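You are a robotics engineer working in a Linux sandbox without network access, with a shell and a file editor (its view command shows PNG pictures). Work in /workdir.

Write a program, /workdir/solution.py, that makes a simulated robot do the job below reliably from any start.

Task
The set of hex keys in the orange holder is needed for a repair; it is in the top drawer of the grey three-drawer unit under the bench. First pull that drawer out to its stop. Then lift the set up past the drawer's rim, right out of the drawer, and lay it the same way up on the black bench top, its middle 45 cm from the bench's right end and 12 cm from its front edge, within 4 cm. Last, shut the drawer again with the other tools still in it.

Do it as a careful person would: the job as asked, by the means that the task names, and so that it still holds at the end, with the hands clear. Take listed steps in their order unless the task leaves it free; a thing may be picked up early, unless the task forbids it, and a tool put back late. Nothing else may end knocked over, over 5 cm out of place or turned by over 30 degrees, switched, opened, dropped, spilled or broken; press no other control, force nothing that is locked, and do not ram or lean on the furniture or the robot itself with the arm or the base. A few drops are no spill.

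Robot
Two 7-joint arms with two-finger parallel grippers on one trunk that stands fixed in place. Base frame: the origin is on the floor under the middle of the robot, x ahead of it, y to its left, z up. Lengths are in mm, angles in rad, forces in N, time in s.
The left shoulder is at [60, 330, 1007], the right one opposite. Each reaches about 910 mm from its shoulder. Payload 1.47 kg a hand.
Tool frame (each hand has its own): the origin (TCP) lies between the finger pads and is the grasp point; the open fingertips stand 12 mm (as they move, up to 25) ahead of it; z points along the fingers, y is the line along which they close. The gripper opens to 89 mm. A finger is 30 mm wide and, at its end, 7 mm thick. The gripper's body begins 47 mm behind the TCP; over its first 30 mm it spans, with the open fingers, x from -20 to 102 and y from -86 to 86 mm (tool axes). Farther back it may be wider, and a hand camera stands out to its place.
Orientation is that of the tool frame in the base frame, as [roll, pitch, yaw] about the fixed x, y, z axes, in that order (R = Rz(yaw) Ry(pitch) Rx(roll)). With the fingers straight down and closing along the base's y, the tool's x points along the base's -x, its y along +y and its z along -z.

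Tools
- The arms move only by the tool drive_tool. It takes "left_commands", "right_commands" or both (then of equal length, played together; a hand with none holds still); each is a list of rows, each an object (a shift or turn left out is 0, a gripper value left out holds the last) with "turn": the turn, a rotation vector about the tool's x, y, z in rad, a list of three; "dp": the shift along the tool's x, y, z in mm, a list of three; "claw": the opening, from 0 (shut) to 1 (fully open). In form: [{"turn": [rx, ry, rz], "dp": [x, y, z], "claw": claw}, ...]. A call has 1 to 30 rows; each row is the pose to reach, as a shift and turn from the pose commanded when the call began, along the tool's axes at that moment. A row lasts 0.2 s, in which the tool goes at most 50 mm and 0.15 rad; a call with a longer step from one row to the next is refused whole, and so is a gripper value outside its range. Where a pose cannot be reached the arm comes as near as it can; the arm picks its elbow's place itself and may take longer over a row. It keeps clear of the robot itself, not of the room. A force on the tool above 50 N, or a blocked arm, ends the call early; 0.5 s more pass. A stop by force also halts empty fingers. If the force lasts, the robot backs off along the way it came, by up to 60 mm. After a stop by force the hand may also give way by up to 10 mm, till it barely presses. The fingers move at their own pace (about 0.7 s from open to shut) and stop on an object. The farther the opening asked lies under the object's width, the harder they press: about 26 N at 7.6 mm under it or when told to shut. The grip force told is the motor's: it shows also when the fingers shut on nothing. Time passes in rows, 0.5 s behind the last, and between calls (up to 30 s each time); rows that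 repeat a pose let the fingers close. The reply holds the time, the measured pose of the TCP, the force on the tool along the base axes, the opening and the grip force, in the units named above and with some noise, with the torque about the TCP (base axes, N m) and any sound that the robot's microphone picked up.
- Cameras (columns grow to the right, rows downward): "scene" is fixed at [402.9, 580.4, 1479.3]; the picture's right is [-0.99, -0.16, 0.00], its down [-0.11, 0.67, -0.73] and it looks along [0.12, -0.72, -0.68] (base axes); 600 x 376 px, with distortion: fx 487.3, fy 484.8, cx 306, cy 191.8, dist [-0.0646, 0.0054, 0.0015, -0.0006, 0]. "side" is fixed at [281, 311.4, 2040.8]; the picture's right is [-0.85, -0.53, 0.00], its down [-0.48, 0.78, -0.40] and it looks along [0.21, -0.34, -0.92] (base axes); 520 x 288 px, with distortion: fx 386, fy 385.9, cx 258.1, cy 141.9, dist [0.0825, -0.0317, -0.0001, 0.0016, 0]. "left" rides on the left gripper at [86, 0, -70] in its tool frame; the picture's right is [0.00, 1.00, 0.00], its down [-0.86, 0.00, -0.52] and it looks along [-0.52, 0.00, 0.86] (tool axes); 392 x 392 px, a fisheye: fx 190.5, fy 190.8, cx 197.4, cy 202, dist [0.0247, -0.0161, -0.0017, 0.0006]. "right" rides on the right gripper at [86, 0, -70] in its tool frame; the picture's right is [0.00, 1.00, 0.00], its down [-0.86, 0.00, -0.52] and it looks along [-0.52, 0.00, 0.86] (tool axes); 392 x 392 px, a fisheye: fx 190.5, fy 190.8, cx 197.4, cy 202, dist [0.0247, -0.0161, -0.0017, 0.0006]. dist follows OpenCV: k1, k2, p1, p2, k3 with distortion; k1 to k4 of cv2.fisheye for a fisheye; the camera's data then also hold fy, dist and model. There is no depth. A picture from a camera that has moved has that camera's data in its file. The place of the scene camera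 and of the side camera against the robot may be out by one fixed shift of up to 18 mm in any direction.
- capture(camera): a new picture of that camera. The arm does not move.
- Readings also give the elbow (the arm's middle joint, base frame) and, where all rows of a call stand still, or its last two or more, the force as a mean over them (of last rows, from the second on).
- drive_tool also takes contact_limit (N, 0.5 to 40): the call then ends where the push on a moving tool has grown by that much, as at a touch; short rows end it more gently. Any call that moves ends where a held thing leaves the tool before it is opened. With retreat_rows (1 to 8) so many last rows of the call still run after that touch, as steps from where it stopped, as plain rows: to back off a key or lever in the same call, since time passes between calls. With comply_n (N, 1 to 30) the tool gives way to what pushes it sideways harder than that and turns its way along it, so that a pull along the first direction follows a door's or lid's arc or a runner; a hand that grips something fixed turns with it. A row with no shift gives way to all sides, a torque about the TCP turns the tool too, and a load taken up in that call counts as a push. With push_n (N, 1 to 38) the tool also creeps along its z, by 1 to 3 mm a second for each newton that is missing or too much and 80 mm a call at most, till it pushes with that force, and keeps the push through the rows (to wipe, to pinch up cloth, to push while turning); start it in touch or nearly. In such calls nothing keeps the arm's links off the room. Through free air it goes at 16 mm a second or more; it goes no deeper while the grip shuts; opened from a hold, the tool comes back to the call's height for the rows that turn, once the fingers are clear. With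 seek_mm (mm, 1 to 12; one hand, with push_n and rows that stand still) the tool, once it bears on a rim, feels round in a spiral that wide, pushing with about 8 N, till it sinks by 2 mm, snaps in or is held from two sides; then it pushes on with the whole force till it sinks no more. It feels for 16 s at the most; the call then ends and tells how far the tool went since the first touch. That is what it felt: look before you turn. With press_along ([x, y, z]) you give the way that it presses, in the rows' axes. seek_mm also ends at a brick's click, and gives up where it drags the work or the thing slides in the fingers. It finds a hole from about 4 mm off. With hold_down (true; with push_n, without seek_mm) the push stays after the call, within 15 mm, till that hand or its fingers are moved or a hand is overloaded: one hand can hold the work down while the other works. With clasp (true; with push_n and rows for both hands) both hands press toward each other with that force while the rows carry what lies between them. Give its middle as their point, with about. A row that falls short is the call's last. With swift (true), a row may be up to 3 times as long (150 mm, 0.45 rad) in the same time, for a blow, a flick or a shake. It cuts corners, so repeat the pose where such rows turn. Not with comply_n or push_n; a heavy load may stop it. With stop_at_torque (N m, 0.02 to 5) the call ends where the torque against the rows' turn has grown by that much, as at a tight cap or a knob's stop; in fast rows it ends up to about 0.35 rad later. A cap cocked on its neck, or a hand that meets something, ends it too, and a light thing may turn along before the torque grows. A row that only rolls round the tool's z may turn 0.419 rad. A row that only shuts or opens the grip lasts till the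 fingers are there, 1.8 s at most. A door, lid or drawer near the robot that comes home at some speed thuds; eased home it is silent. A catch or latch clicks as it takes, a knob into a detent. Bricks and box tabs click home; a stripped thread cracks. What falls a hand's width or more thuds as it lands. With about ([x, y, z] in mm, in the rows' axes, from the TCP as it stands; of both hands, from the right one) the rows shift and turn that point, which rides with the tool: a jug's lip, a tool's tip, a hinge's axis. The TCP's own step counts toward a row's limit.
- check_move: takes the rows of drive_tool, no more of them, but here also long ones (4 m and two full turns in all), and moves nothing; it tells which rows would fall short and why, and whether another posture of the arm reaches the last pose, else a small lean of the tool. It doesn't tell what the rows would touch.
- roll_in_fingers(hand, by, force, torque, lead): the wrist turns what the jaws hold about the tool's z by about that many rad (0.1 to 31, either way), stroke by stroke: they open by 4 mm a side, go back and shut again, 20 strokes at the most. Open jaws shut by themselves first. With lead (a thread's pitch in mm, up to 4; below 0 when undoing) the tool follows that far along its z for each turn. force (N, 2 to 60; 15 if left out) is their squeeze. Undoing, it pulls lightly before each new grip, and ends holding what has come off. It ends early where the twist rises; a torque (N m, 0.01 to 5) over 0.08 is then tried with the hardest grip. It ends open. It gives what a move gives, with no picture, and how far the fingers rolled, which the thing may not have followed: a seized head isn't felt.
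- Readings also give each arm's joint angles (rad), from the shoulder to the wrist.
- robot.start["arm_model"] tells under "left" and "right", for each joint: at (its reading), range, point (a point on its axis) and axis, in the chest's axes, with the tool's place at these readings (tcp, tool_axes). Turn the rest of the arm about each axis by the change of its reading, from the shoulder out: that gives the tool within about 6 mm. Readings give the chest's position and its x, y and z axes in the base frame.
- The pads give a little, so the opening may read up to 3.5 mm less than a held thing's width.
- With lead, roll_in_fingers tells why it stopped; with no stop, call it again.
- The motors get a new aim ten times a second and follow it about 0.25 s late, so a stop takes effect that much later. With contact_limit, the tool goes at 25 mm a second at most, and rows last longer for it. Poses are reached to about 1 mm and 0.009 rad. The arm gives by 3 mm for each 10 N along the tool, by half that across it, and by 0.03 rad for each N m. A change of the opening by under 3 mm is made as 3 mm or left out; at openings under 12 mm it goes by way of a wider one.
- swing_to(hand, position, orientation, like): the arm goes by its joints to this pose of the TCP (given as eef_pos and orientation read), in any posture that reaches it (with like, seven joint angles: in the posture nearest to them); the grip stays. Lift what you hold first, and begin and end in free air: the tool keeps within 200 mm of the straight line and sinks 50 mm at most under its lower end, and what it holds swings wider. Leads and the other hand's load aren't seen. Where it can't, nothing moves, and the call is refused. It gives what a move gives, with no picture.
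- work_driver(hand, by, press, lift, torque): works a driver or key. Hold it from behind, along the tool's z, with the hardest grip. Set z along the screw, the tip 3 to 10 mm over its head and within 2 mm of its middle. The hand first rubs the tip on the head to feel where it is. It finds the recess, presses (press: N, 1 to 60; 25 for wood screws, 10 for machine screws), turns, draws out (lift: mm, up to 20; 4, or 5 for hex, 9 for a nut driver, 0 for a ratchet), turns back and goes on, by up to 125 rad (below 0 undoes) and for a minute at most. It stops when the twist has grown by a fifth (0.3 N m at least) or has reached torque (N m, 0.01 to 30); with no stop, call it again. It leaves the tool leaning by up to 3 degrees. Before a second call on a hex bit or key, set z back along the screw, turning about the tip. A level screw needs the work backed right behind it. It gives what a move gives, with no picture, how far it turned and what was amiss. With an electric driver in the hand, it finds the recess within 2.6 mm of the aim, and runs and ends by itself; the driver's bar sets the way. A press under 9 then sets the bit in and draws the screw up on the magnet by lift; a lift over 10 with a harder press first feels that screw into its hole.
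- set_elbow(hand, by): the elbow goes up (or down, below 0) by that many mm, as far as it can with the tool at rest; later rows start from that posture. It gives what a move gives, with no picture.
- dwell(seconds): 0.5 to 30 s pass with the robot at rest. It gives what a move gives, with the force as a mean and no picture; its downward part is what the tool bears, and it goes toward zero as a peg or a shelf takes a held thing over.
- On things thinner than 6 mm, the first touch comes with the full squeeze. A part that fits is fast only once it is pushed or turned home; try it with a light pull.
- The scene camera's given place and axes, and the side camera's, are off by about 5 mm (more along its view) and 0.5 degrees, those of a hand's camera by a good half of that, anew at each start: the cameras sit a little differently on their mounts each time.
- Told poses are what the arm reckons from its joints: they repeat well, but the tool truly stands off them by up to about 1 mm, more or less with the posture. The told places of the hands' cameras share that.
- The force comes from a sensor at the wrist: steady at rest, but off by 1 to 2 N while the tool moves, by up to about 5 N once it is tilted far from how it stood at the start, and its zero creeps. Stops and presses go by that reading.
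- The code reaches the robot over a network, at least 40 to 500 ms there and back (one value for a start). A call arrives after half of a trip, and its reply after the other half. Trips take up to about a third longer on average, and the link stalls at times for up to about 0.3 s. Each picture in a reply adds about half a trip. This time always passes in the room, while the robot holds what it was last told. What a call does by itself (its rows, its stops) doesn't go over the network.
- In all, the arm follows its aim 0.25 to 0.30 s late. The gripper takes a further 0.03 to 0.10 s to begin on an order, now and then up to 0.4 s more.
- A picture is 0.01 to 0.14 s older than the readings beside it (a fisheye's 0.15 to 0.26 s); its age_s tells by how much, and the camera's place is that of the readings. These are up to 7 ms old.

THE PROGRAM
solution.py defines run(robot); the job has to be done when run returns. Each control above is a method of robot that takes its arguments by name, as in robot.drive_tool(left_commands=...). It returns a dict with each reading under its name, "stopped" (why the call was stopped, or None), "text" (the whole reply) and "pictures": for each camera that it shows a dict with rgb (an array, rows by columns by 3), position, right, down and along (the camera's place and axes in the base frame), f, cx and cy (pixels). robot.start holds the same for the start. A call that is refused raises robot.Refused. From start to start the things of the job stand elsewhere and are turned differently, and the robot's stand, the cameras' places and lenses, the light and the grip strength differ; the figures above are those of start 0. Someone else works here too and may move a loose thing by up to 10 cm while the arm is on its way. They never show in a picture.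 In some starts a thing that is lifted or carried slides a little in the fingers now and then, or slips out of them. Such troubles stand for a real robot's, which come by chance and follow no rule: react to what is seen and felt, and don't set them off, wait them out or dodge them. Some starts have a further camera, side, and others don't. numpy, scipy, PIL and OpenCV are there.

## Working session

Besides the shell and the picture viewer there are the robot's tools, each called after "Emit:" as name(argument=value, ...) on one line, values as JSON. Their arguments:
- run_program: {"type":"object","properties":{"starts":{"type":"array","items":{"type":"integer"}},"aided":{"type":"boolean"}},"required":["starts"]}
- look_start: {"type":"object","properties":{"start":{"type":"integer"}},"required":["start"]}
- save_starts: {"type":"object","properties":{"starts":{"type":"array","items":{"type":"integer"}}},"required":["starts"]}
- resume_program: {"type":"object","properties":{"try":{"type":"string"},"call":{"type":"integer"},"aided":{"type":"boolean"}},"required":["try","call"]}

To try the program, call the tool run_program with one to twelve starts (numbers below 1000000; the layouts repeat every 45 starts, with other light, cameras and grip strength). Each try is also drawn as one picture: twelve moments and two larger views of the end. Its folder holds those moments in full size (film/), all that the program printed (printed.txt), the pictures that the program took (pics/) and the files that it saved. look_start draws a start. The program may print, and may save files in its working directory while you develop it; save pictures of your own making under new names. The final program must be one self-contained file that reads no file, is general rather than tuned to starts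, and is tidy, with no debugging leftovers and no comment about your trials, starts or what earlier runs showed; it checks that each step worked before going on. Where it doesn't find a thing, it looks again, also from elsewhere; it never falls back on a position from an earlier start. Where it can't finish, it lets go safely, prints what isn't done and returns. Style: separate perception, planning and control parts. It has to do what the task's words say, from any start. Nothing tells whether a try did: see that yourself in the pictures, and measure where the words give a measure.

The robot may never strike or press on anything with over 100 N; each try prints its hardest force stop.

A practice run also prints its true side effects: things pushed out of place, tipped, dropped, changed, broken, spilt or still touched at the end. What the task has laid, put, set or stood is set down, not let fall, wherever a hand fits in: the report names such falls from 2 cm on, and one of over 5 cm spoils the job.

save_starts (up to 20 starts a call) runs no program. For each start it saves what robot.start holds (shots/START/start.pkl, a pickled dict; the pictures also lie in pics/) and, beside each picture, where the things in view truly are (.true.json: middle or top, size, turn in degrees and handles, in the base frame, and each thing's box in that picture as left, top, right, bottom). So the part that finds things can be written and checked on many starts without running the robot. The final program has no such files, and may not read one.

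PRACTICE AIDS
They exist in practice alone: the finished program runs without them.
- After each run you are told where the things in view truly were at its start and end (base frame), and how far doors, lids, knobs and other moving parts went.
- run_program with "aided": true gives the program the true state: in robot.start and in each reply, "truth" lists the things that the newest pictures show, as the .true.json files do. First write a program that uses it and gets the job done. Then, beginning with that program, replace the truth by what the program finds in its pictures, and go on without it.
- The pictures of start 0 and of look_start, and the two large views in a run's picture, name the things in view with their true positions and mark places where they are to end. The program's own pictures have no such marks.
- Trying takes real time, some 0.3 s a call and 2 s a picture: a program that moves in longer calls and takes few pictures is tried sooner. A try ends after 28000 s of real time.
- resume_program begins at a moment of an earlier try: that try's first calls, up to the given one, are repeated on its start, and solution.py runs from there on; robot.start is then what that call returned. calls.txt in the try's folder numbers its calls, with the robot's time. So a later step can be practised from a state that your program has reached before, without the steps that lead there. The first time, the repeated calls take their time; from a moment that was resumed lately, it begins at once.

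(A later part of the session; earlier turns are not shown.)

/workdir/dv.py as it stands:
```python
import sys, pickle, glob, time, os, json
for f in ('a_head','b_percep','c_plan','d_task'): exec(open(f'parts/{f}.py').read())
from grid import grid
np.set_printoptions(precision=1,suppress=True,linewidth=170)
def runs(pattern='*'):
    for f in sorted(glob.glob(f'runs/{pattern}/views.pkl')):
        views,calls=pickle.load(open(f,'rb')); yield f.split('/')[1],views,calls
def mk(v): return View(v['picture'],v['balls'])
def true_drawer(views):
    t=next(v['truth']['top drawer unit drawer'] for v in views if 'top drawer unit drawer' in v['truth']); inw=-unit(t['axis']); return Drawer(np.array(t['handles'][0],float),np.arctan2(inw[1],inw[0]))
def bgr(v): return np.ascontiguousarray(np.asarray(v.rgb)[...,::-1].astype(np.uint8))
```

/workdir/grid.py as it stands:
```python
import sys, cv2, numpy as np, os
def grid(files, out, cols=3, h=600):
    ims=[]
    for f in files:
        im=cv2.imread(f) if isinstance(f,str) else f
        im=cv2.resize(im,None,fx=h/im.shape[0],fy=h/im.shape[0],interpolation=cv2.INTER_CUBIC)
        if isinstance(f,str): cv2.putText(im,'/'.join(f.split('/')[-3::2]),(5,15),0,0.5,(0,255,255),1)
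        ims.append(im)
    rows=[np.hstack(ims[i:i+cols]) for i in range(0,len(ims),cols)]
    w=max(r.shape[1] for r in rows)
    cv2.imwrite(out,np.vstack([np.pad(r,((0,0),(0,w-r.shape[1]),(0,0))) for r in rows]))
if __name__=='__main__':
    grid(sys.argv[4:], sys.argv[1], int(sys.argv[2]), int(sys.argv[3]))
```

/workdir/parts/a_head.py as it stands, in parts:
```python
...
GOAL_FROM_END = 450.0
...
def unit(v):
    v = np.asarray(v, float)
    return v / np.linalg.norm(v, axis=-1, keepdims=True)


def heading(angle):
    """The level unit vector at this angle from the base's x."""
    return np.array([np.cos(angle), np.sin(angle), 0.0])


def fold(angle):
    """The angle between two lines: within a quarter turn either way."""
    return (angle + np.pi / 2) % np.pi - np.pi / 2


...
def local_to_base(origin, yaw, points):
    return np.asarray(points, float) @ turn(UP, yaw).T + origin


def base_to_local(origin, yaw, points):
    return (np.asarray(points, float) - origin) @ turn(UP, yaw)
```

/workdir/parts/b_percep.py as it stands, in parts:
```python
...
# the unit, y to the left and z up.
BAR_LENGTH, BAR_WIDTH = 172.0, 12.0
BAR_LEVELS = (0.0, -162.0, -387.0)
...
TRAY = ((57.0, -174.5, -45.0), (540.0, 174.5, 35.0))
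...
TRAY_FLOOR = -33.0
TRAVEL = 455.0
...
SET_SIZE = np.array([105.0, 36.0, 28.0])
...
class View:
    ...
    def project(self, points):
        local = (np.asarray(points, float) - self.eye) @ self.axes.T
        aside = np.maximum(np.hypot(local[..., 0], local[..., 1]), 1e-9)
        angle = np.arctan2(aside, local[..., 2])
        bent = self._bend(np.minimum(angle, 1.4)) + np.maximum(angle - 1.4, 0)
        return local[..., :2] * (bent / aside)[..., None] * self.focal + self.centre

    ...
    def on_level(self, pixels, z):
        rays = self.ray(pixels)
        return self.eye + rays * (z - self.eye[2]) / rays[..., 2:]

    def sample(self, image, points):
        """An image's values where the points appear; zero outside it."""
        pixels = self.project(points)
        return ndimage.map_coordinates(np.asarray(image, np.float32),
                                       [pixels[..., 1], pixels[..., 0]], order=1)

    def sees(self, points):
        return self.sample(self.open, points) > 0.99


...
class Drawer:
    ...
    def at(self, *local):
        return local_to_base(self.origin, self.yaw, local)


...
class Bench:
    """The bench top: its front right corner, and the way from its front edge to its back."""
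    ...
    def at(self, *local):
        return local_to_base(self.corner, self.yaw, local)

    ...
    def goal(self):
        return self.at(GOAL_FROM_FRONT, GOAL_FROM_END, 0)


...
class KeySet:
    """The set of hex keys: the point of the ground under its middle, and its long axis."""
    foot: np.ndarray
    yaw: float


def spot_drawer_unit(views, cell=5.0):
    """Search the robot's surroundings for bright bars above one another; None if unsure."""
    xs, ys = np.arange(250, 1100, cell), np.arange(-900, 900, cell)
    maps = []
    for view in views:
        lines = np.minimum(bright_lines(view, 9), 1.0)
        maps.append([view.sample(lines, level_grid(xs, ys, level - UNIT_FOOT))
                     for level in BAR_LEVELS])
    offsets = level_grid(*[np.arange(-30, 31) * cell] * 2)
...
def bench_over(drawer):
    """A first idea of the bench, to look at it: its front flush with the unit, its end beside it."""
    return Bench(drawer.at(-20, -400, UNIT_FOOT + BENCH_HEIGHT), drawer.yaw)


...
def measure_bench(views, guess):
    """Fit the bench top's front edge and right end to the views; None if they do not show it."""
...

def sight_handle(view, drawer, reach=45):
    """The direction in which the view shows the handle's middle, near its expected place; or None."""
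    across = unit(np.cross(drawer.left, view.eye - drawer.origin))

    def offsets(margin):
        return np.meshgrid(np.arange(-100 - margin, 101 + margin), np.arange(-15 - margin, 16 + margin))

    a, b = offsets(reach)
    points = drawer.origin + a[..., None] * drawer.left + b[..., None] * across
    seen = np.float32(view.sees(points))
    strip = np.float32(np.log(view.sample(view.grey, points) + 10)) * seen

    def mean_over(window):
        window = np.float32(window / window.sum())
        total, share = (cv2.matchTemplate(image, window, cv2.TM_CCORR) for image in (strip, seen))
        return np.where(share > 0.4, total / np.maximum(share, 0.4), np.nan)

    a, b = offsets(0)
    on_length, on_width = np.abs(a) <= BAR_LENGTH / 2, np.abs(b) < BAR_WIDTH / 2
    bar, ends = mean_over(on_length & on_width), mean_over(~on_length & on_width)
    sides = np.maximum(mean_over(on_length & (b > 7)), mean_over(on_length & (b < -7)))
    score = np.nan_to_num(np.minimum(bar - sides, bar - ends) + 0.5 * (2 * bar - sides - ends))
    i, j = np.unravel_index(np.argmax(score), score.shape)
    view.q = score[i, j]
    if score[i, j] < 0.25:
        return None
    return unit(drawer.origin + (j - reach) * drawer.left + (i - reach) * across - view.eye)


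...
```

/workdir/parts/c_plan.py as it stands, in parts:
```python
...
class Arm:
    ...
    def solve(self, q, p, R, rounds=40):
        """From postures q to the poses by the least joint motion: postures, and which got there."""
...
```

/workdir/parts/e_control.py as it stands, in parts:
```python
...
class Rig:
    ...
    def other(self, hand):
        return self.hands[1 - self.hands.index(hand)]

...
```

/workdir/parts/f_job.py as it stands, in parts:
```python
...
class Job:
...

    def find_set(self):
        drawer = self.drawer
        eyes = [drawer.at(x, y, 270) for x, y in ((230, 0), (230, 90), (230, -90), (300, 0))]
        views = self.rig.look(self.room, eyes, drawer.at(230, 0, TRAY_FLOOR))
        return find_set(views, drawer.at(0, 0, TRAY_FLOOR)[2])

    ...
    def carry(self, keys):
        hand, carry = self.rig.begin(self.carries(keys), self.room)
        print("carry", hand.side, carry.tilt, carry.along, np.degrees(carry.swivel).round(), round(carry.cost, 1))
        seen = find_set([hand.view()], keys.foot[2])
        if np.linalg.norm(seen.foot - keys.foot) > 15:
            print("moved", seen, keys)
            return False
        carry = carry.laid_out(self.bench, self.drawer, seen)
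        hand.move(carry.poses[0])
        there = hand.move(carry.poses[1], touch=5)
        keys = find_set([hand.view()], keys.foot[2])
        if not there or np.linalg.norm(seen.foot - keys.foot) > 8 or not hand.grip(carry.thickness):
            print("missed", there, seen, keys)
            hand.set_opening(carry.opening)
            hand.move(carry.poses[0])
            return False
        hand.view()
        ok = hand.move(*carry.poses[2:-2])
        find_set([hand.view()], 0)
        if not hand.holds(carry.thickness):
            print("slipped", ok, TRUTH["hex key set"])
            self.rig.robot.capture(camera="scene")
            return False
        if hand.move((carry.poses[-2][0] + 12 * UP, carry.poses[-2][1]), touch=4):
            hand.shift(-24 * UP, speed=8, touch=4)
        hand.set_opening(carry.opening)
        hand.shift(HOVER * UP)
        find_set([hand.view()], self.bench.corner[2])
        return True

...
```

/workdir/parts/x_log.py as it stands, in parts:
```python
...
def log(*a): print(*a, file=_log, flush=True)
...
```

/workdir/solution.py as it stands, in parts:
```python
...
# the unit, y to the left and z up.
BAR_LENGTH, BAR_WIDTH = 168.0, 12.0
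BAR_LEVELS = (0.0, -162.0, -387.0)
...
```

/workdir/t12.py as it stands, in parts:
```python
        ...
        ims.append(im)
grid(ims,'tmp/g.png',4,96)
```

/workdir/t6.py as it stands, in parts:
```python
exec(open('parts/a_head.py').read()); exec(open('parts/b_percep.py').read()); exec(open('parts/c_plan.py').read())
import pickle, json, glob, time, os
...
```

```bash
cd /workdir && python3 - <<'E'
s=open('parts/b_percep.py').read()
s=s.replace('BAR_LENGTH, BAR_WIDTH = 172.0, 12.0','BAR_LENGTH, BAR_WIDTH = 168.0, 12.0')
a=s.index('def sight_handle')
s=s[:a]+'''def sight_bar_ends(view, drawer, reach=45):
    """The ends of the handle that a view shows near their expected place, as (sign, ray)."""
    across = unit(np.cross(drawer.left, view.eye - drawer.origin))

    def offsets(margin):
        return np.meshgrid(np.arange(-100 - margin, 101 + margin), np.arange(-15 - margin, 16 + margin))

    a, b = offsets(reach)
    points = drawer.origin + a[..., None] * drawer.left + b[..., None] * across
    seen = np.float32(view.sees(points))
    strip = np.float32(np.log(view.sample(view.grey, points) + 10)) * seen

    def mean_over(window):
        window = np.float32(window / window.sum())
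        total, share = (cv2.matchTemplate(image, window, cv2.TM_CCORR) for image in (strip, seen))
        return np.where(share > 0.4, total / np.maximum(share, 0.4), np.nan)

    a, b = offsets(0)
    on_length, on_width = np.abs(a) <= (BAR_LENGTH + 4) / 2, np.abs(b) < BAR_WIDTH / 2
    bar, ends = mean_over(on_length & on_width), mean_over(~on_length & on_width)
    sides = np.maximum(mean_over(on_length & (b > 7)), mean_over(on_length & (b < -7)))
    score = np.nan_to_num(np.minimum(bar - sides, bar - ends) + 0.5 * (2 * bar - sides - ends))
    i, j = np.unravel_index(np.argmax(score), score.shape)
    view.q = score[i, j]
    if score[i, j] < 0.2:
        return []
    middle, sights = drawer.origin + (j - reach) * drawer.left + (i - reach) * across, []
    for sign in (1, -1):
        line = middle + sign * np.outer(BAR_LENGTH / 2 + np.arange(-24, 28, 0.5), drawer.left)
        band = line + np.arange(-4, 5)[:, None, None] * across
        fall = -ndimage.gaussian_filter1d(view.sample(view.grey, band).mean(0), 3, order=1)
        k = np.argmax(fall * ndimage.minimum_filter1d(view.sees(line), 9))
        if view.sees(line[:k + 8]).all() and fall[k] > 0.02 * view.sample(view.grey, line[:k + 1]).mean():
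            sights.append((sign, unit(line[k] - view.eye)))
    return sights


def find_handle(views, drawer):
    """The middle of the handle, from the lines of sight to its ends; None unless they agree."""
    lines = []
    for view in views:
        near_side = unit(np.cross(np.cross(drawer.left, view.eye - drawer.origin), drawer.left))
        for sign, ray in sight_bar_ends(view, drawer):
            rim = sign * BAR_LENGTH / 2 * drawer.left + BAR_WIDTH / 2 * near_side
            lines.append((view.eye - rim, np.eye(3) - np.outer(ray, ray)))
    normal = sum((across for _, across in lines), np.zeros((3, 3)))
    if np.linalg.eigvalsh(normal)[0] < 0.1:
        return None
    handle = np.linalg.solve(normal, sum(across @ point for point, across in lines))
    miss = max(np.linalg.norm(across @ (handle - point)) for point, across in lines)
    views[0].miss = len(lines), round(miss, 1)
    return handle if miss < 8 else None
'''
open('parts/b_percep.py','w').write(s)
E
cat > t13.py <<'E'
from dv import *
rng=np.random.default_rng(0)
for name,views,calls in runs(sys.argv[1]):
    d=true_drawer(views); tb=Bench(d.at(-22,-380,230),d.yaw)
    V=[mk(v) for v in views[:6]]; t0=time.time()
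    g=spot_drawer_unit(V[:2]); b=measure_bench(V[2:4],bench_over(g))
    if b is None: print(name,'no bench'); continue
    out=[]
    for vs in (V[4:6],V[4:5],V[5:6],[mk(views[-2])],[mk(views[-1])]):
        h=find_handle(vs,replace(g,yaw=b.yaw))
        out.append(f'{None if h is None else base_to_local(d.handle,d.yaw,h)} {vs[0].q:.2f} {getattr(vs[0],"miss","")}')
    print(name,*out,sep=' | ')
E
OMP_NUM_THREADS=1 python3 t13.py '00[78]*' | sed 's/np.float64//g'
```

```text
007_start0 | [ 1.2 -0.9 -2.1] 0.93 (4, (1.9)) | [ 4.5 -1.4 -2. ] 0.93 (2, (0.0)) | [ 1.3 -0.5 -4.2] 0.42 (2, (0.0)) | [ 3.7 -0.5 -1.9] 0.85 (2, (0.0)) | [ 0.8 -0.3 -3.9] 0.44 (2, (0.0))
007_start1 | [ 0.6 -2.6 -0.1] 0.95 (4, (2.7)) | [ 3.2 -4.4  0.2] 0.95 (2, (0.0)) | [ 1.  -0.9 -2.3] 0.36 (2, (0.0)) | [ 3.5 -3.4  1.1] 1.08 (2, (0.0)) | [-1.7 -0.3 -3.6] 0.46 (2, (0.0))
008_start2 | [-3.9  1.7 -0.4] 0.96 (4, (2.5)) | [-0.7  0.5 -0.2] 0.96 (2, (0.0)) | [-3.6  2.8 -2.7] 0.41 (2, (0.0)) | [-0.5  1.2 -1.4] 0.92 (2, (0.0)) | [-3.3  2.5 -3.3] 0.45 (2, (0.0))
008_start3 | [-5.   0.2  1.3] 0.98 (4, (4.8)) | [-5.4 -4.5  0.8] 0.98 (2, (0.0)) | [-5.   5.   2.3] 0.45 (2, (0.0)) | [-3.2  0.5 -3.4] 0.88 (2, (0.0)) | [-0.8 -1.8 -0.1] 0.44 (2, (0.0))
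008_start4 | [-4.1 -1.6  2.3] 1.11 (4, (3.1)) | [-6.1 -3.8  1.8] 1.11 (2, (0.0)) | [-4.8  0.4  4.9] 0.48 (2, (0.0)) | [-6.3 -0.5  0.8] 1.02 (2, (0.0)) | [-5.5  0.7  2.8] 0.49 (2, (0.0))
008_start5 | [-2.6 -1.1 -1.3] 1.04 (4, (3.3)) | [-1.  -4.  -1.1] 1.04 (2, (0.0)) | [-2.1  1.8 -3. ] 0.45 (2, (0.0)) | [ 0.1 -3.5 -1.6] 1.05 (2, (0.0)) | [-1.7  1.  -2.1] 0.49 (2, (0.0))
008_start6 | [-1.7  1.7 -1. ] 0.89 (4, (1.3)) | [-2.2  1.1 -1.4] 0.89 (2, (0.0)) | [-2.4  2.3  0.6] 0.41 (2, (0.0)) | [-2.1  2.  -0.5] 0.84 (2, (0.0)) | [-3.2  2.3 -0.4] 0.46 (2, (0.0))
008_start7 | [-2.7 -0.4  1.8] 0.97 (4, (3.3)) | [ 3.4 -0.4  1.9] 0.97 (2, (0.0)) | [-2.4 -1.6 -2.4] 0.50 (2, (0.0)) | None 0.00  | None 0.00 
008_start8 | [-1.2  0.  -0.9] 0.94 (4, (1.3)) | [ 1.2  0.1 -0.9] 0.94 (2, (0.0)) | [-1.2 -0.1 -2.3] 0.47 (2, (0.0)) | [ 1.2 -0.4 -0.9] 0.94 (2, (0.0)) | [-0.9  0.1 -2.8] 0.43 (2, (0.0))
008_start9 | [-2.7 -2.3  0.3] 0.96 (4, (1.1)) | [-1.  -2.8  0.3] 0.96 (2, (0.0)) | [-2.8 -1.9 -0.4] 0.37 (2, (0.0)) | None 0.93  | [-6.3  0.3 -1.2] 0.45 (2, (0.0))
```

```bash
cd /workdir && cat >> parts/b_percep.py <<'E'


def colour_masks(view):
    """The orange pixels, and those of any strong colour."""
    logs = np.log(cv2.GaussianBlur(view.rgb, (0, 0), 0.7) + 12)
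    logs -= np.median((logs - logs[..., 1:2])[view.open], axis=0)
    red, green, blue = np.moveaxis(logs, -1, 0)
    orange = (red - green > 0.27) & (green - blue > 0.05) & (green - blue < 2.2 * (red - green))
    return orange & view.open, (np.ptp(logs, axis=-1) > 0.45) & view.open


def set_outline(keys):
    """Points on the rims of the set's two plates, which have rounded ends."""
    length, width, height = SET_SIZE
    angles = np.radians(np.arange(-90, 91, 30))
    return local_to_base(keys.foot, keys.yaw, [
        (end * (length - height * (1 - np.cos(angle))) / 2, side * width / 2, height * (1 + np.sin(angle)) / 2)
        for end in (1, -1) for side in (1, -1) for angle in angles])


def fit_set(view, pixels, ground):
    """The set whose outline best wraps these orange pixels, and how far it misses them (mm)."""
    level = ground + SET_SIZE[2] / 2
    points = view.on_level(pixels, level)[:, :2]
    (x, y), (a, b), angle = cv2.minAreaRect(np.float32(points))
    yaw = np.radians(angle + (90 if b > a else 0))
    directions = np.array([heading(yaw + k * np.pi / 12)[:2] for k in range(24)]).T
    extents = (points @ directions).max(0)

    def misses(values):
        outline = set_outline(KeySet(np.array([*values[:2], ground]), values[2] / 50))
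        rays = outline - view.eye
        reach = (view.eye + rays * (level - view.eye[2]) / rays[:, 2:])[:, :2] @ directions
        miss = extents - reach.max(0) - values[3]
        hidden = ~view.sees(outline)[reach.argmax(0)]
        return np.append(np.where(hidden, np.maximum(miss, 0.1 * miss), miss), 0.5 * values[3])

    fit = optimize.least_squares(misses, [x, y, 50 * yaw, 0], loss="soft_l1", f_scale=2, diff_step=None)
    keys = KeySet(np.array([*fit.x[:2], ground]), fit.x[2] / 50)
    keys.q = fit.x[3], view.sees(set_outline(keys)).mean()
    return keys, np.sqrt(np.mean(fit.fun ** 2))


def find_set(view, grounds):
    """The set, if the view shows it lying on one of the grounds: (origin, yaw, low, high corner)."""
    orange, coloured = colour_masks(view)
    orange = ndimage.binary_opening(orange, np.ones((2, 2)))
    found = []
    for origin, yaw, low, high in grounds:
        ground = origin[2] + low[2]
        if view.eye[2] < ground + 60:
            continue
        down = np.minimum(view.rays[..., 2:], -1e-3)
        places = base_to_local(origin, yaw, view.eye + view.rays * (ground + SET_SIZE[2] / 2 - view.eye[2]) / down)
        within = np.all((places[..., :2] > np.array(low[:2]) - 15) & (places[..., :2] < np.array(high[:2]) + 15), -1)
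        gap = max(1, round(5 * view.focal[0] / (view.eye[2] - ground)))
        labels, count = ndimage.label(ndimage.binary_dilation((coloured | orange) & within, iterations=gap))
        for label in range(1, count + 1):
            pixels = np.argwhere(orange & within & (labels == label))[:, ::-1]
            if len(pixels) >= 40:
                found.append(fit_set(view, pixels, ground))
    view.found = found
    keys, miss = min(found, key=lambda entry: entry[1], default=(None, np.inf))
    return keys if miss < 3.0 else None
E
cat > t14.py <<'E'
from dv import *
ims=[]
for name,views,calls in runs(sys.argv[1]):
    d=replace(true_drawer(views),out=455); b=Bench(d.handle+local_to_base(0,d.yaw,(-22,-380,230)),d.yaw)
    grounds=[(d.origin,d.yaw,(70,-164,-33),(530,164,-33)),(b.corner,b.yaw,(0,250,0),(260,650,0))]
    out=[]
    for c in calls:
        if c[0]!='find_set': continue
        for i in c[1]:
            v=mk(views[i]); t=views[i]['truth']['hex key set']
            if min(abs(t['centre'][2]-551),abs(t['centre'][2]-814))>3: continue
            t0=time.time(); k=find_set(v,grounds)
            if k is None: out.append('NONE'+str([round(m,1) for _,m in v.found])); 
            else: out.append(f"{base_to_local(np.array(t['centre']),np.radians(t['yaw']),k.foot)[:2]} {np.degrees(fold(k.yaw-np.radians(t['yaw']))):.0f} {sorted(round(float(m),1) for _,m in v.found)[:2]} s{k.q[0]:.1f} v{k.q[1]:.1f}")
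            o,cl=colour_masks(v); im=bgr(v); im[o]=(255,0,255); ims.append(im)
    print(name,*out,sep=' | ')
grid(ims[int(sys.argv[2]):][:18],'tmp/g.png',6,330)
E
OMP_NUM_THREADS=1 python3 t14.py '00[78]*' 6 | sed 's/np.float64//g'
```

```text
007_start0 | [-0.2  0.7] 1 [0.6] s-2.4 v1.0 | [-0.1  2.1] 1 [0.6] s-0.3 v1.0 | [-1.6  1.8] 0 [0.7, 11.2] s1.9 v1.0
007_start1 | [-0.2 -2.7] 1 [0.7] s-2.6 v1.0 | [ 3.  -1.4] 0 [0.4] s-0.0 v1.0 | [-0.6 -0.4] 0 [0.8, 8.1] s1.8 v1.0
008_start2 | [-2.2  4. ] -0 [0.5] s-2.1 v1.0 | [0.2 0. ] -0 [0.6] s0.2 v1.0 | [0.5 0.6] -1 [1.2] s2.0 v1.0 | [ 0.8 -3.2] -1 [0.8, 7.8] s1.8 v1.0
008_start3 | [ -0.3 -10.6] -1 [1.1] s-0.4 v0.9 | [2.1 1.4] -0 [0.6] s0.3 v1.0 | [1.2 1.1] -0 [1.1] s2.2 v1.0 | [0.8 1.3] 0 [0.9, 12.8] s2.4 v1.0
008_start4 | NONE[(4.5), (5.2)] | [-4.1  2. ] 1 [0.7] s1.5 v1.0 | [-0.   2.2] 0 [0.7] s0.6 v0.6 | [-3.  1.] -1 [1.1, 19.7] s3.9 v1.0
008_start5 | NONE[(5.1), (5.2)] | [5.  2.5] -0 [0.8] s0.5 v1.0 | [6.4 2.1] -0 [0.8] s1.2 v1.0 | [1.1 2.1] -0 [0.9, 21.4] s2.7 v1.0
008_start6 | [0.2 3.5] -0 [0.6] s-1.7 v1.0 | [0.3 1.5] -0 [0.7] s0.9 v1.0 | [0.8 1.4] -0 [1.4] s2.9 v1.0 | [-2.1  2.8] 1 [2.6] s-2.2 v0.5 | [-2.8  3.3] -0 [0.6] s-1.0 v1.0 | [0.9 2. ] -0 [0.7] s0.9 v1.0 | [1.4 2.2] -0 [1.4] s3.0 v1.0 | [-1.2 -1.5] 0 [0.8, 14.3] s2.8 v1.0
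008_start7 | [ 3.8 -0.4] -0 [0.5] s-1.8 v1.0 | [ 3.6 -1.4] 0 [0.5] s-0.1 v1.0 | [ 3.6 -1.3] 0 [1.1] s1.6 v1.0 | [ 23.6 -49. ] 4 [2.3, 2.5] s-13.3 v0.6
008_start8 | [0.2 0.4] 1 [0.7] s-2.2 v1.0 | [-2.2  0.3] 1 [0.6] s0.4 v1.0 | [-2.8 -0.1] 1 [1.1] s1.4 v1.0 | [-1.7  1. ] 1 [0.9, 15.0] s1.8 v1.0
008_start9 | [1.5 3.2] 1 [0.6] s-1.5 v1.0 | [0.5 2.3] 0 [0.4] s-0.1 v1.0 | [1.5 2.2] 0 [1.0] s1.4 v1.0 | [-0.5  1.9] 0 [0.6, 4.9] s1.2 v1.0
```

View /workdir/tmp/g.png

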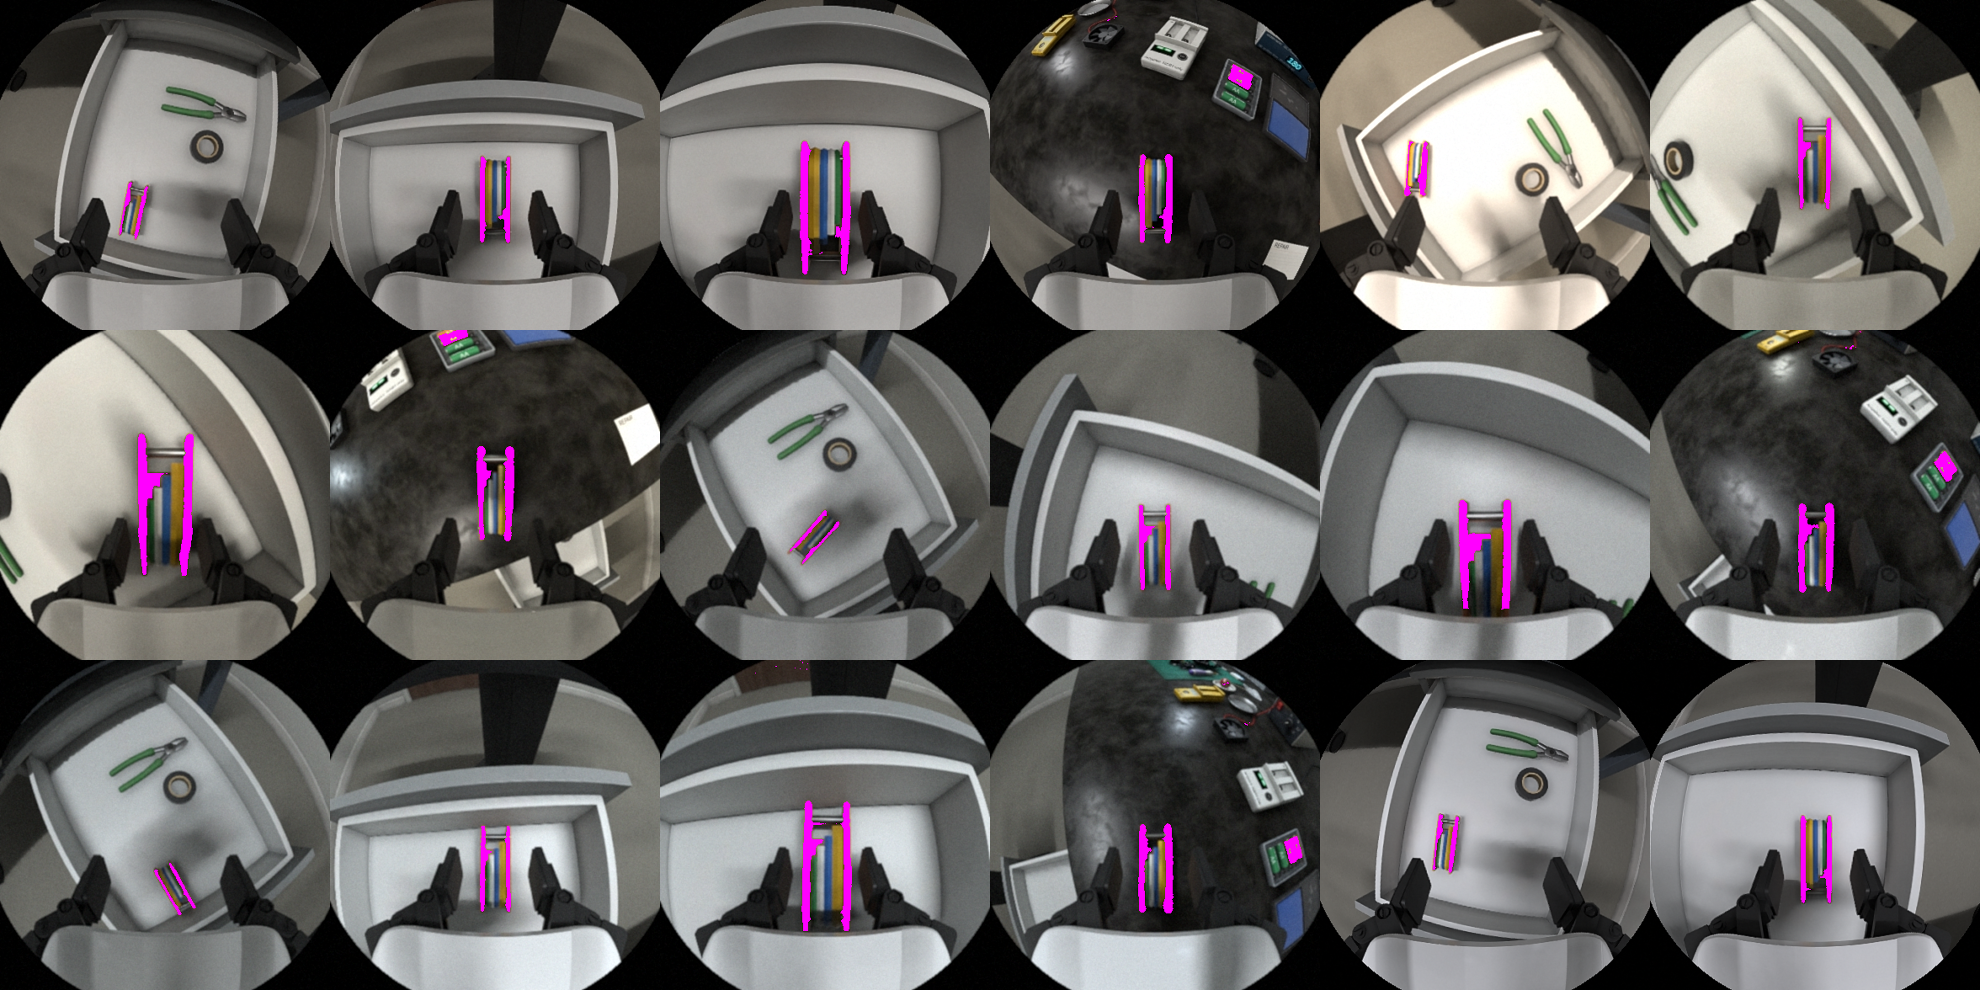

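```bash
cd /workdir && for s in 2 3 4 5 8 9; do echo $s; grep "^{'name': 'hex" runs/008_start$s/log.txt | cut -c25-110 | head -3; done; grep -B3 -m1 "^{'name': 'hex" runs/008_start3/log.txt | cut -c1-250; cat > t15.py <<'E'
from dv import *
for name,views,calls in runs('008_start3'):
    i=[c for c in calls if c[0]=='find_set'][0][1][0]; v=mk(views[i]); t=views[i]['truth']['hex key set']
    k=KeySet(np.array([*t['centre'][:2],537.]),np.radians(t['yaw']))
    im=cv2.resize(bgr(v),None,fx=5,fy=5,interpolation=cv2.INTER_CUBIC)
    for p in v.project(set_outline(k)): cv2.circle(im,tuple(np.int32((p+.5)*5)),2,(255,0,0),-1)
    c=np.int32(v.project(k.foot)*5); cv2.imwrite('tmp/g.png',im[c[1]-300:c[1]+300,c[0]-300:c[0]+300]); print(v.eye)
E
python3 t15.py
```

```text
2
'centre': [431.0, -77.0, 551.0], 'size': [105.0, 36.0, 28.0], 'yaw': 0.0, 'tilt': 0, '
'centre': [431.0, -77.0, 551.0], 'size': [105.0, 36.0, 28.0], 'yaw': 0.0, 'tilt': 0, '
'centre': [431.0, -77.0, 551.0], 'size': [105.0, 36.0, 28.0], 'yaw': 0.0, 'tilt': 0, '
3
'centre': [410.0, 48.0, 551.0], 'size': [105.0, 36.0, 28.0], 'yaw': -126.0, 'tilt': 0,
'centre': [410.0, 48.0, 551.0], 'size': [105.0, 36.0, 28.0], 'yaw': -126.0, 'tilt': 0,
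'centre': [410.0, 48.0, 551.0], 'size': [105.0, 36.0, 28.0], 'yaw': -126.0, 'tilt': 0,
4
'centre': [420.0, -15.0, 551.0], 'size': [105.0, 36.0, 28.0], 'yaw': 106.0, 'tilt': 0,
'centre': [420.0, -15.0, 551.0], 'size': [105.0, 36.0, 28.0], 'yaw': 106.0, 'tilt': 0,
'centre': [420.0, -15.0, 551.0], 'size': [105.0, 36.0, 28.0], 'yaw': 106.0, 'tilt': 0,
5
'centre': [363.0, -75.0, 551.0], 'size': [105.0, 36.0, 28.0], 'yaw': 176.0, 'tilt': 0,
'centre': [363.0, -75.0, 551.0], 'size': [105.0, 36.0, 28.0], 'yaw': 176.0, 'tilt': 0,
'centre': [363.0, -75.0, 551.0], 'size': [105.0, 36.0, 28.0], 'yaw': 176.0, 'tilt': 0,
8
'centre': [397.0, 353.0, 551.0], 'size': [105.0, 36.0, 28.0], 'yaw': 19.0, 'tilt': 0, 
'centre': [397.0, 353.0, 551.0], 'size': [105.0, 36.0, 28.0], 'yaw': 19.0, 'tilt': 0, 
'centre': [397.0, 353.0, 551.0], 'size': [105.0, 36.0, 28.0], 'yaw': 19.0, 'tilt': 0, 
9
'centre': [477.0, -130.0, 551.0], 'size': [105.0, 36.0, 28.0], 'yaw': 168.0, 'tilt': 0
'centre': [477.0, -130.0, 551.0], 'size': [105.0, 36.0, 28.0], 'yaw': 168.0, 'tilt': 0
'centre': [477.0, -130.0, 551.0], 'size': [105.0, 36.0, 28.0], 'yaw': 168.0, 'tilt': 0
44 77.7 swing_to right dev 0.10 p [496.0, -51.6, 736.0] F [0.4, 0.2, 0.5] T [-0.07, 0.08, 0.02] o 39.6 0.1  
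45 78.9 drive_tool right 1 {'claw': 1.0}  p [496.0, -51.6, 736.0] F [0.3, 0.2, 0.2] T [-0.04, 0.06, 0.01] o 88.9 0.0  
47 capture right
{'name': 'hex key set', 'centre': [410.0, 48.0, 551.0], 'size': [105.0, 36.0, 28.0], 'yaw': -126.0, 'tilt': 0, 'foot_top_z': [537.0, 565.0]}
[514.7 -19.9 840.7]
```

View /workdir/tmp/g.png

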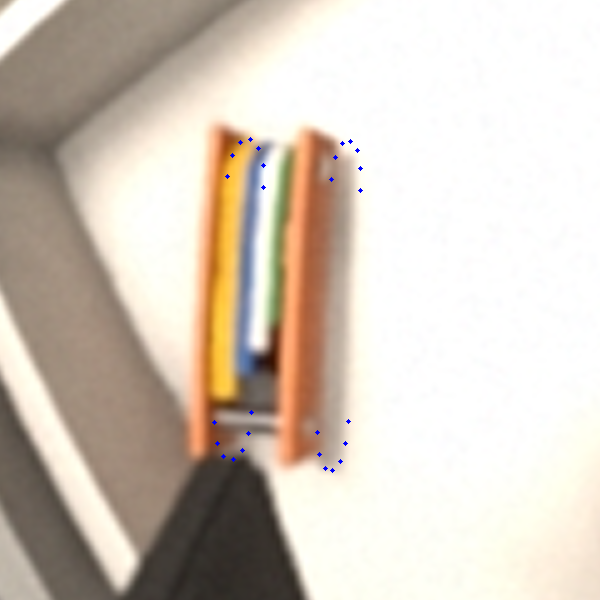

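```bash
cd /workdir && python3 - <<'E'
s=open('parts/b_percep.py').read()
a=s.index('def colour_masks')
s=s[:a]+'''def orange_mask(view):
    logs = np.log(cv2.GaussianBlur(view.rgb, (0, 0), 0.7) + 12)
    logs -= np.median((logs - logs[..., 1:2])[view.open], axis=0)
    red, green, blue = np.moveaxis(logs, -1, 0)
    orange = (red - green > 0.27) & (green - blue > 0.05) & (green - blue < 2.2 * (red - green))
    return ndimage.binary_opening(orange & view.open, np.ones((2, 2)))


def fit_set(view, pixels, ground):
    """The set whose outline best wraps these orange pixels, and by how many mm it misses them."""
    level = ground + SET_SIZE[2] / 2
    points = view.on_level(pixels, level)[:, :2]
    (x, y), (a, b), angle = cv2.minAreaRect(np.float32(points))
    yaw = np.radians(angle + (90 if b > a else 0))
    directions = np.array([heading(yaw + k * np.pi / 12)[:2] for k in range(24)]).T
    extents = (points @ directions).max(0)

    def placed(values):
        return KeySet(np.array([*values[:2], ground]), values[2] / 50)

    def misses(values):
        corners = placed(values).corners
        rays = corners - view.eye
        reach = (view.eye + rays * (level - view.eye[2]) / rays[:, 2:])[:, :2] @ directions
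        miss = extents - reach.max(0) - values[3]
        hidden = ~view.sees(corners)[reach.argmax(0)]
        return np.append(np.where(hidden, np.maximum(miss, 0.1 * miss), miss), values[3])

    fit = optimize.least_squares(misses, [x, y, 50 * yaw, 0], loss="soft_l1", f_scale=2)
    keys = placed(fit.x)
    keys.q = fit.x[3], view.sees(keys.corners).mean()
    if view.sees(keys.corners).mean() < 0.5:
        return keys, np.inf
    return keys, np.sqrt(np.mean(fit.fun ** 2)) + abs(fit.x[3]) / 4


def find_set(view, bench, drawer):
    """The set, if the view shows it in the open drawer or on the bench top before the goal."""
    (front, right, _), (back, left, _) = TRAY
    grounds = [(bench.corner, bench.yaw, (-10, GOAL_FROM_END - 220), (270, GOAL_FROM_END + 220))]
    if drawer.out > TRAVEL / 2:
        grounds.append((drawer.at(0, 0, TRAY_FLOOR), drawer.yaw, (front, right), (back, left)))
    orange, fits = orange_mask(view), []
    orange &= view.rays[..., 2] < -0.3
    for origin, yaw, low, high in grounds:
        pixels = np.argwhere(orange)[:, ::-1]
        if view.eye[2] < origin[2] + 60 or not len(pixels):
            continue
        places = base_to_local(origin, yaw, view.on_level(pixels, origin[2] + SET_SIZE[2] / 2))
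        within = np.all((places[:, :2] >= low) & (places[:, :2] < high), axis=1)
        pixels, cells = pixels[within], np.int32((places[within, :2] - low) / 4)
        covered = np.zeros(np.subtract(high, low).astype(int) // 4 + 1, bool)
        covered[tuple(cells.T)] = True
        groups = ndimage.label(ndimage.binary_dilation(covered, np.ones((9, 9))))[0][tuple(cells.T)]
        fits += [fit_set(view, pixels[groups == group], origin[2])
                 for group in np.unique(groups) if np.sum(groups == group) >= 40]
    view.found = fits
    keys, miss = min(fits, key=lambda fit: fit[1], default=(None, np.inf))
    return keys if miss < 4.0 else None
'''
s=s.replace('''    foot: np.ndarray
    yaw: float
''','''    foot: np.ndarray
    yaw: float

    @property
    def corners(self):
        unit_box = np.array(list(itertools.product((-0.49, 0.49), (-0.5, 0.5), (0.05, 0.95))))
        return local_to_base(self.foot, self.yaw, unit_box * SET_SIZE)

    def is_near(self, other, distance, degrees):
        return (other is not None and np.linalg.norm(other.foot - self.foot) < distance
                and abs(fold(other.yaw - self.yaw)) < np.radians(degrees))
''')
open('parts/b_percep.py','w').write(s)
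s=open('t14.py').read()
s=s.replace("find_set(v,grounds)","find_set(v,b,d)").replace("o,cl=colour_masks(v)","o=orange_mask(v)")
open('t14.py','w').write(s)
E
OMP_NUM_THREADS=1 python3 t14.py '00[78]*' 6 | sed 's/np.float64//g'
```

```text
007_start0 | [0.2 1.8] 1 [1.7] s-3.5 v1.0 | [-0.2  2.1] 1 [1.2] s-2.1 v1.0 | [-1.5  1.7] 1 [0.6, 17.5] s0.1 v1.0
007_start1 | [ 1.  -2.1] 1 [2.3] s-4.1 v1.0 | [ 2.  -1.3] 1 [1.1] s-1.7 v1.0 | [-1.5 -0.3] 1 [0.6, 17.3] s0.0 v1.0
008_start2 | [-0.5  3.8] 1 [1.9] s-3.6 v1.0 | [-0.7  0.1] -1 [0.9] s-1.5 v1.0 | [-0.7  0.6] -0 [0.8] s-0.7 v1.0 | [-0.1 -3.2] -1 [0.5, 17.6] s0.0 v1.0
008_start3 | [-0.8 -9.7] -1 [1.7] s-2.4 v0.9 | [3.3 1.4] 0 [0.9] s-1.4 v1.0 | [2.7 1.1] 0 [0.7] s-0.8 v1.0 | [2.  1.3] -0 [0.8, 12.6] s0.5 v1.0
008_start4 | [-3.2 -1. ] 1 [2.0] s-3.1 v1.0 | [-2.1  2. ] 1 [0.4] s-0.0 v1.0 | [0.4 1.7] 1 [1.0] s-0.5 v0.8 | [-0.9  0.9] -1 [1.6, 9.7] s2.4 v1.0
008_start5 | [-0.2 -0.1] 1 [2.0] s-3.5 v1.0 | [5.  2.5] 0 [0.8] s-1.3 v1.0 | [6.3 2.1] 0 [1.0] s-1.5 v1.0 | [1.2 2.1] 0 [0.8, 29.0] s0.8 v1.0
008_start6 | [1.1 2.5] 1 [1.6] s-2.8 v1.0 | [-0.6  1.5] 0 [0.6] s-0.8 v1.0 | [-0.4  1.5] 0 [0.6] s0.1 v1.0 | [-1.1  3.5] 2 [3.4] s-2.4 v0.5 | [-1.8  2.5] 0 [1.5] s-2.3 v1.0 | [-0.1  2. ] 0 [0.6] s-0.8 v1.0 | [0.2 2.2] 0 [0.6] s0.2 v1.0 | [-2.1 -1.5] 1 [0.9, 23.7] s1.1 v1.0
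008_start7 | [ 2.1 -0.6] -1 [1.7] s-3.2 v1.0 | [ 2.5 -1.5] 1 [1.2] s-1.7 v1.0 | [ 5.2 -1.3] 0 [1.1] s0.0 v0.8 | [-0.6 -1.3] -2 [3.0, 7.3] s-1.0 v0.5
008_start8 | [ 2.  -0.1] 1 [1.8] s-3.1 v1.0 | [1.  0.3] 1 [0.9] s-1.5 v1.0 | [ 0.7 -0.1] 1 [1.0] s-1.1 v1.0 | [1.3 1.1] 1 [0.5, 24.5] s0.0 v1.0
008_start9 | [0.8 2.2] -0 [1.3] s-2.2 v0.9 | [-1.9  2.3] 1 [0.9] s-1.5 v1.0 | [-1.6  2.1] -0 [0.9] s-1.1 v1.0 | [-2.8  1.9] 1 [0.6, 24.2] s-0.3 v1.0
```

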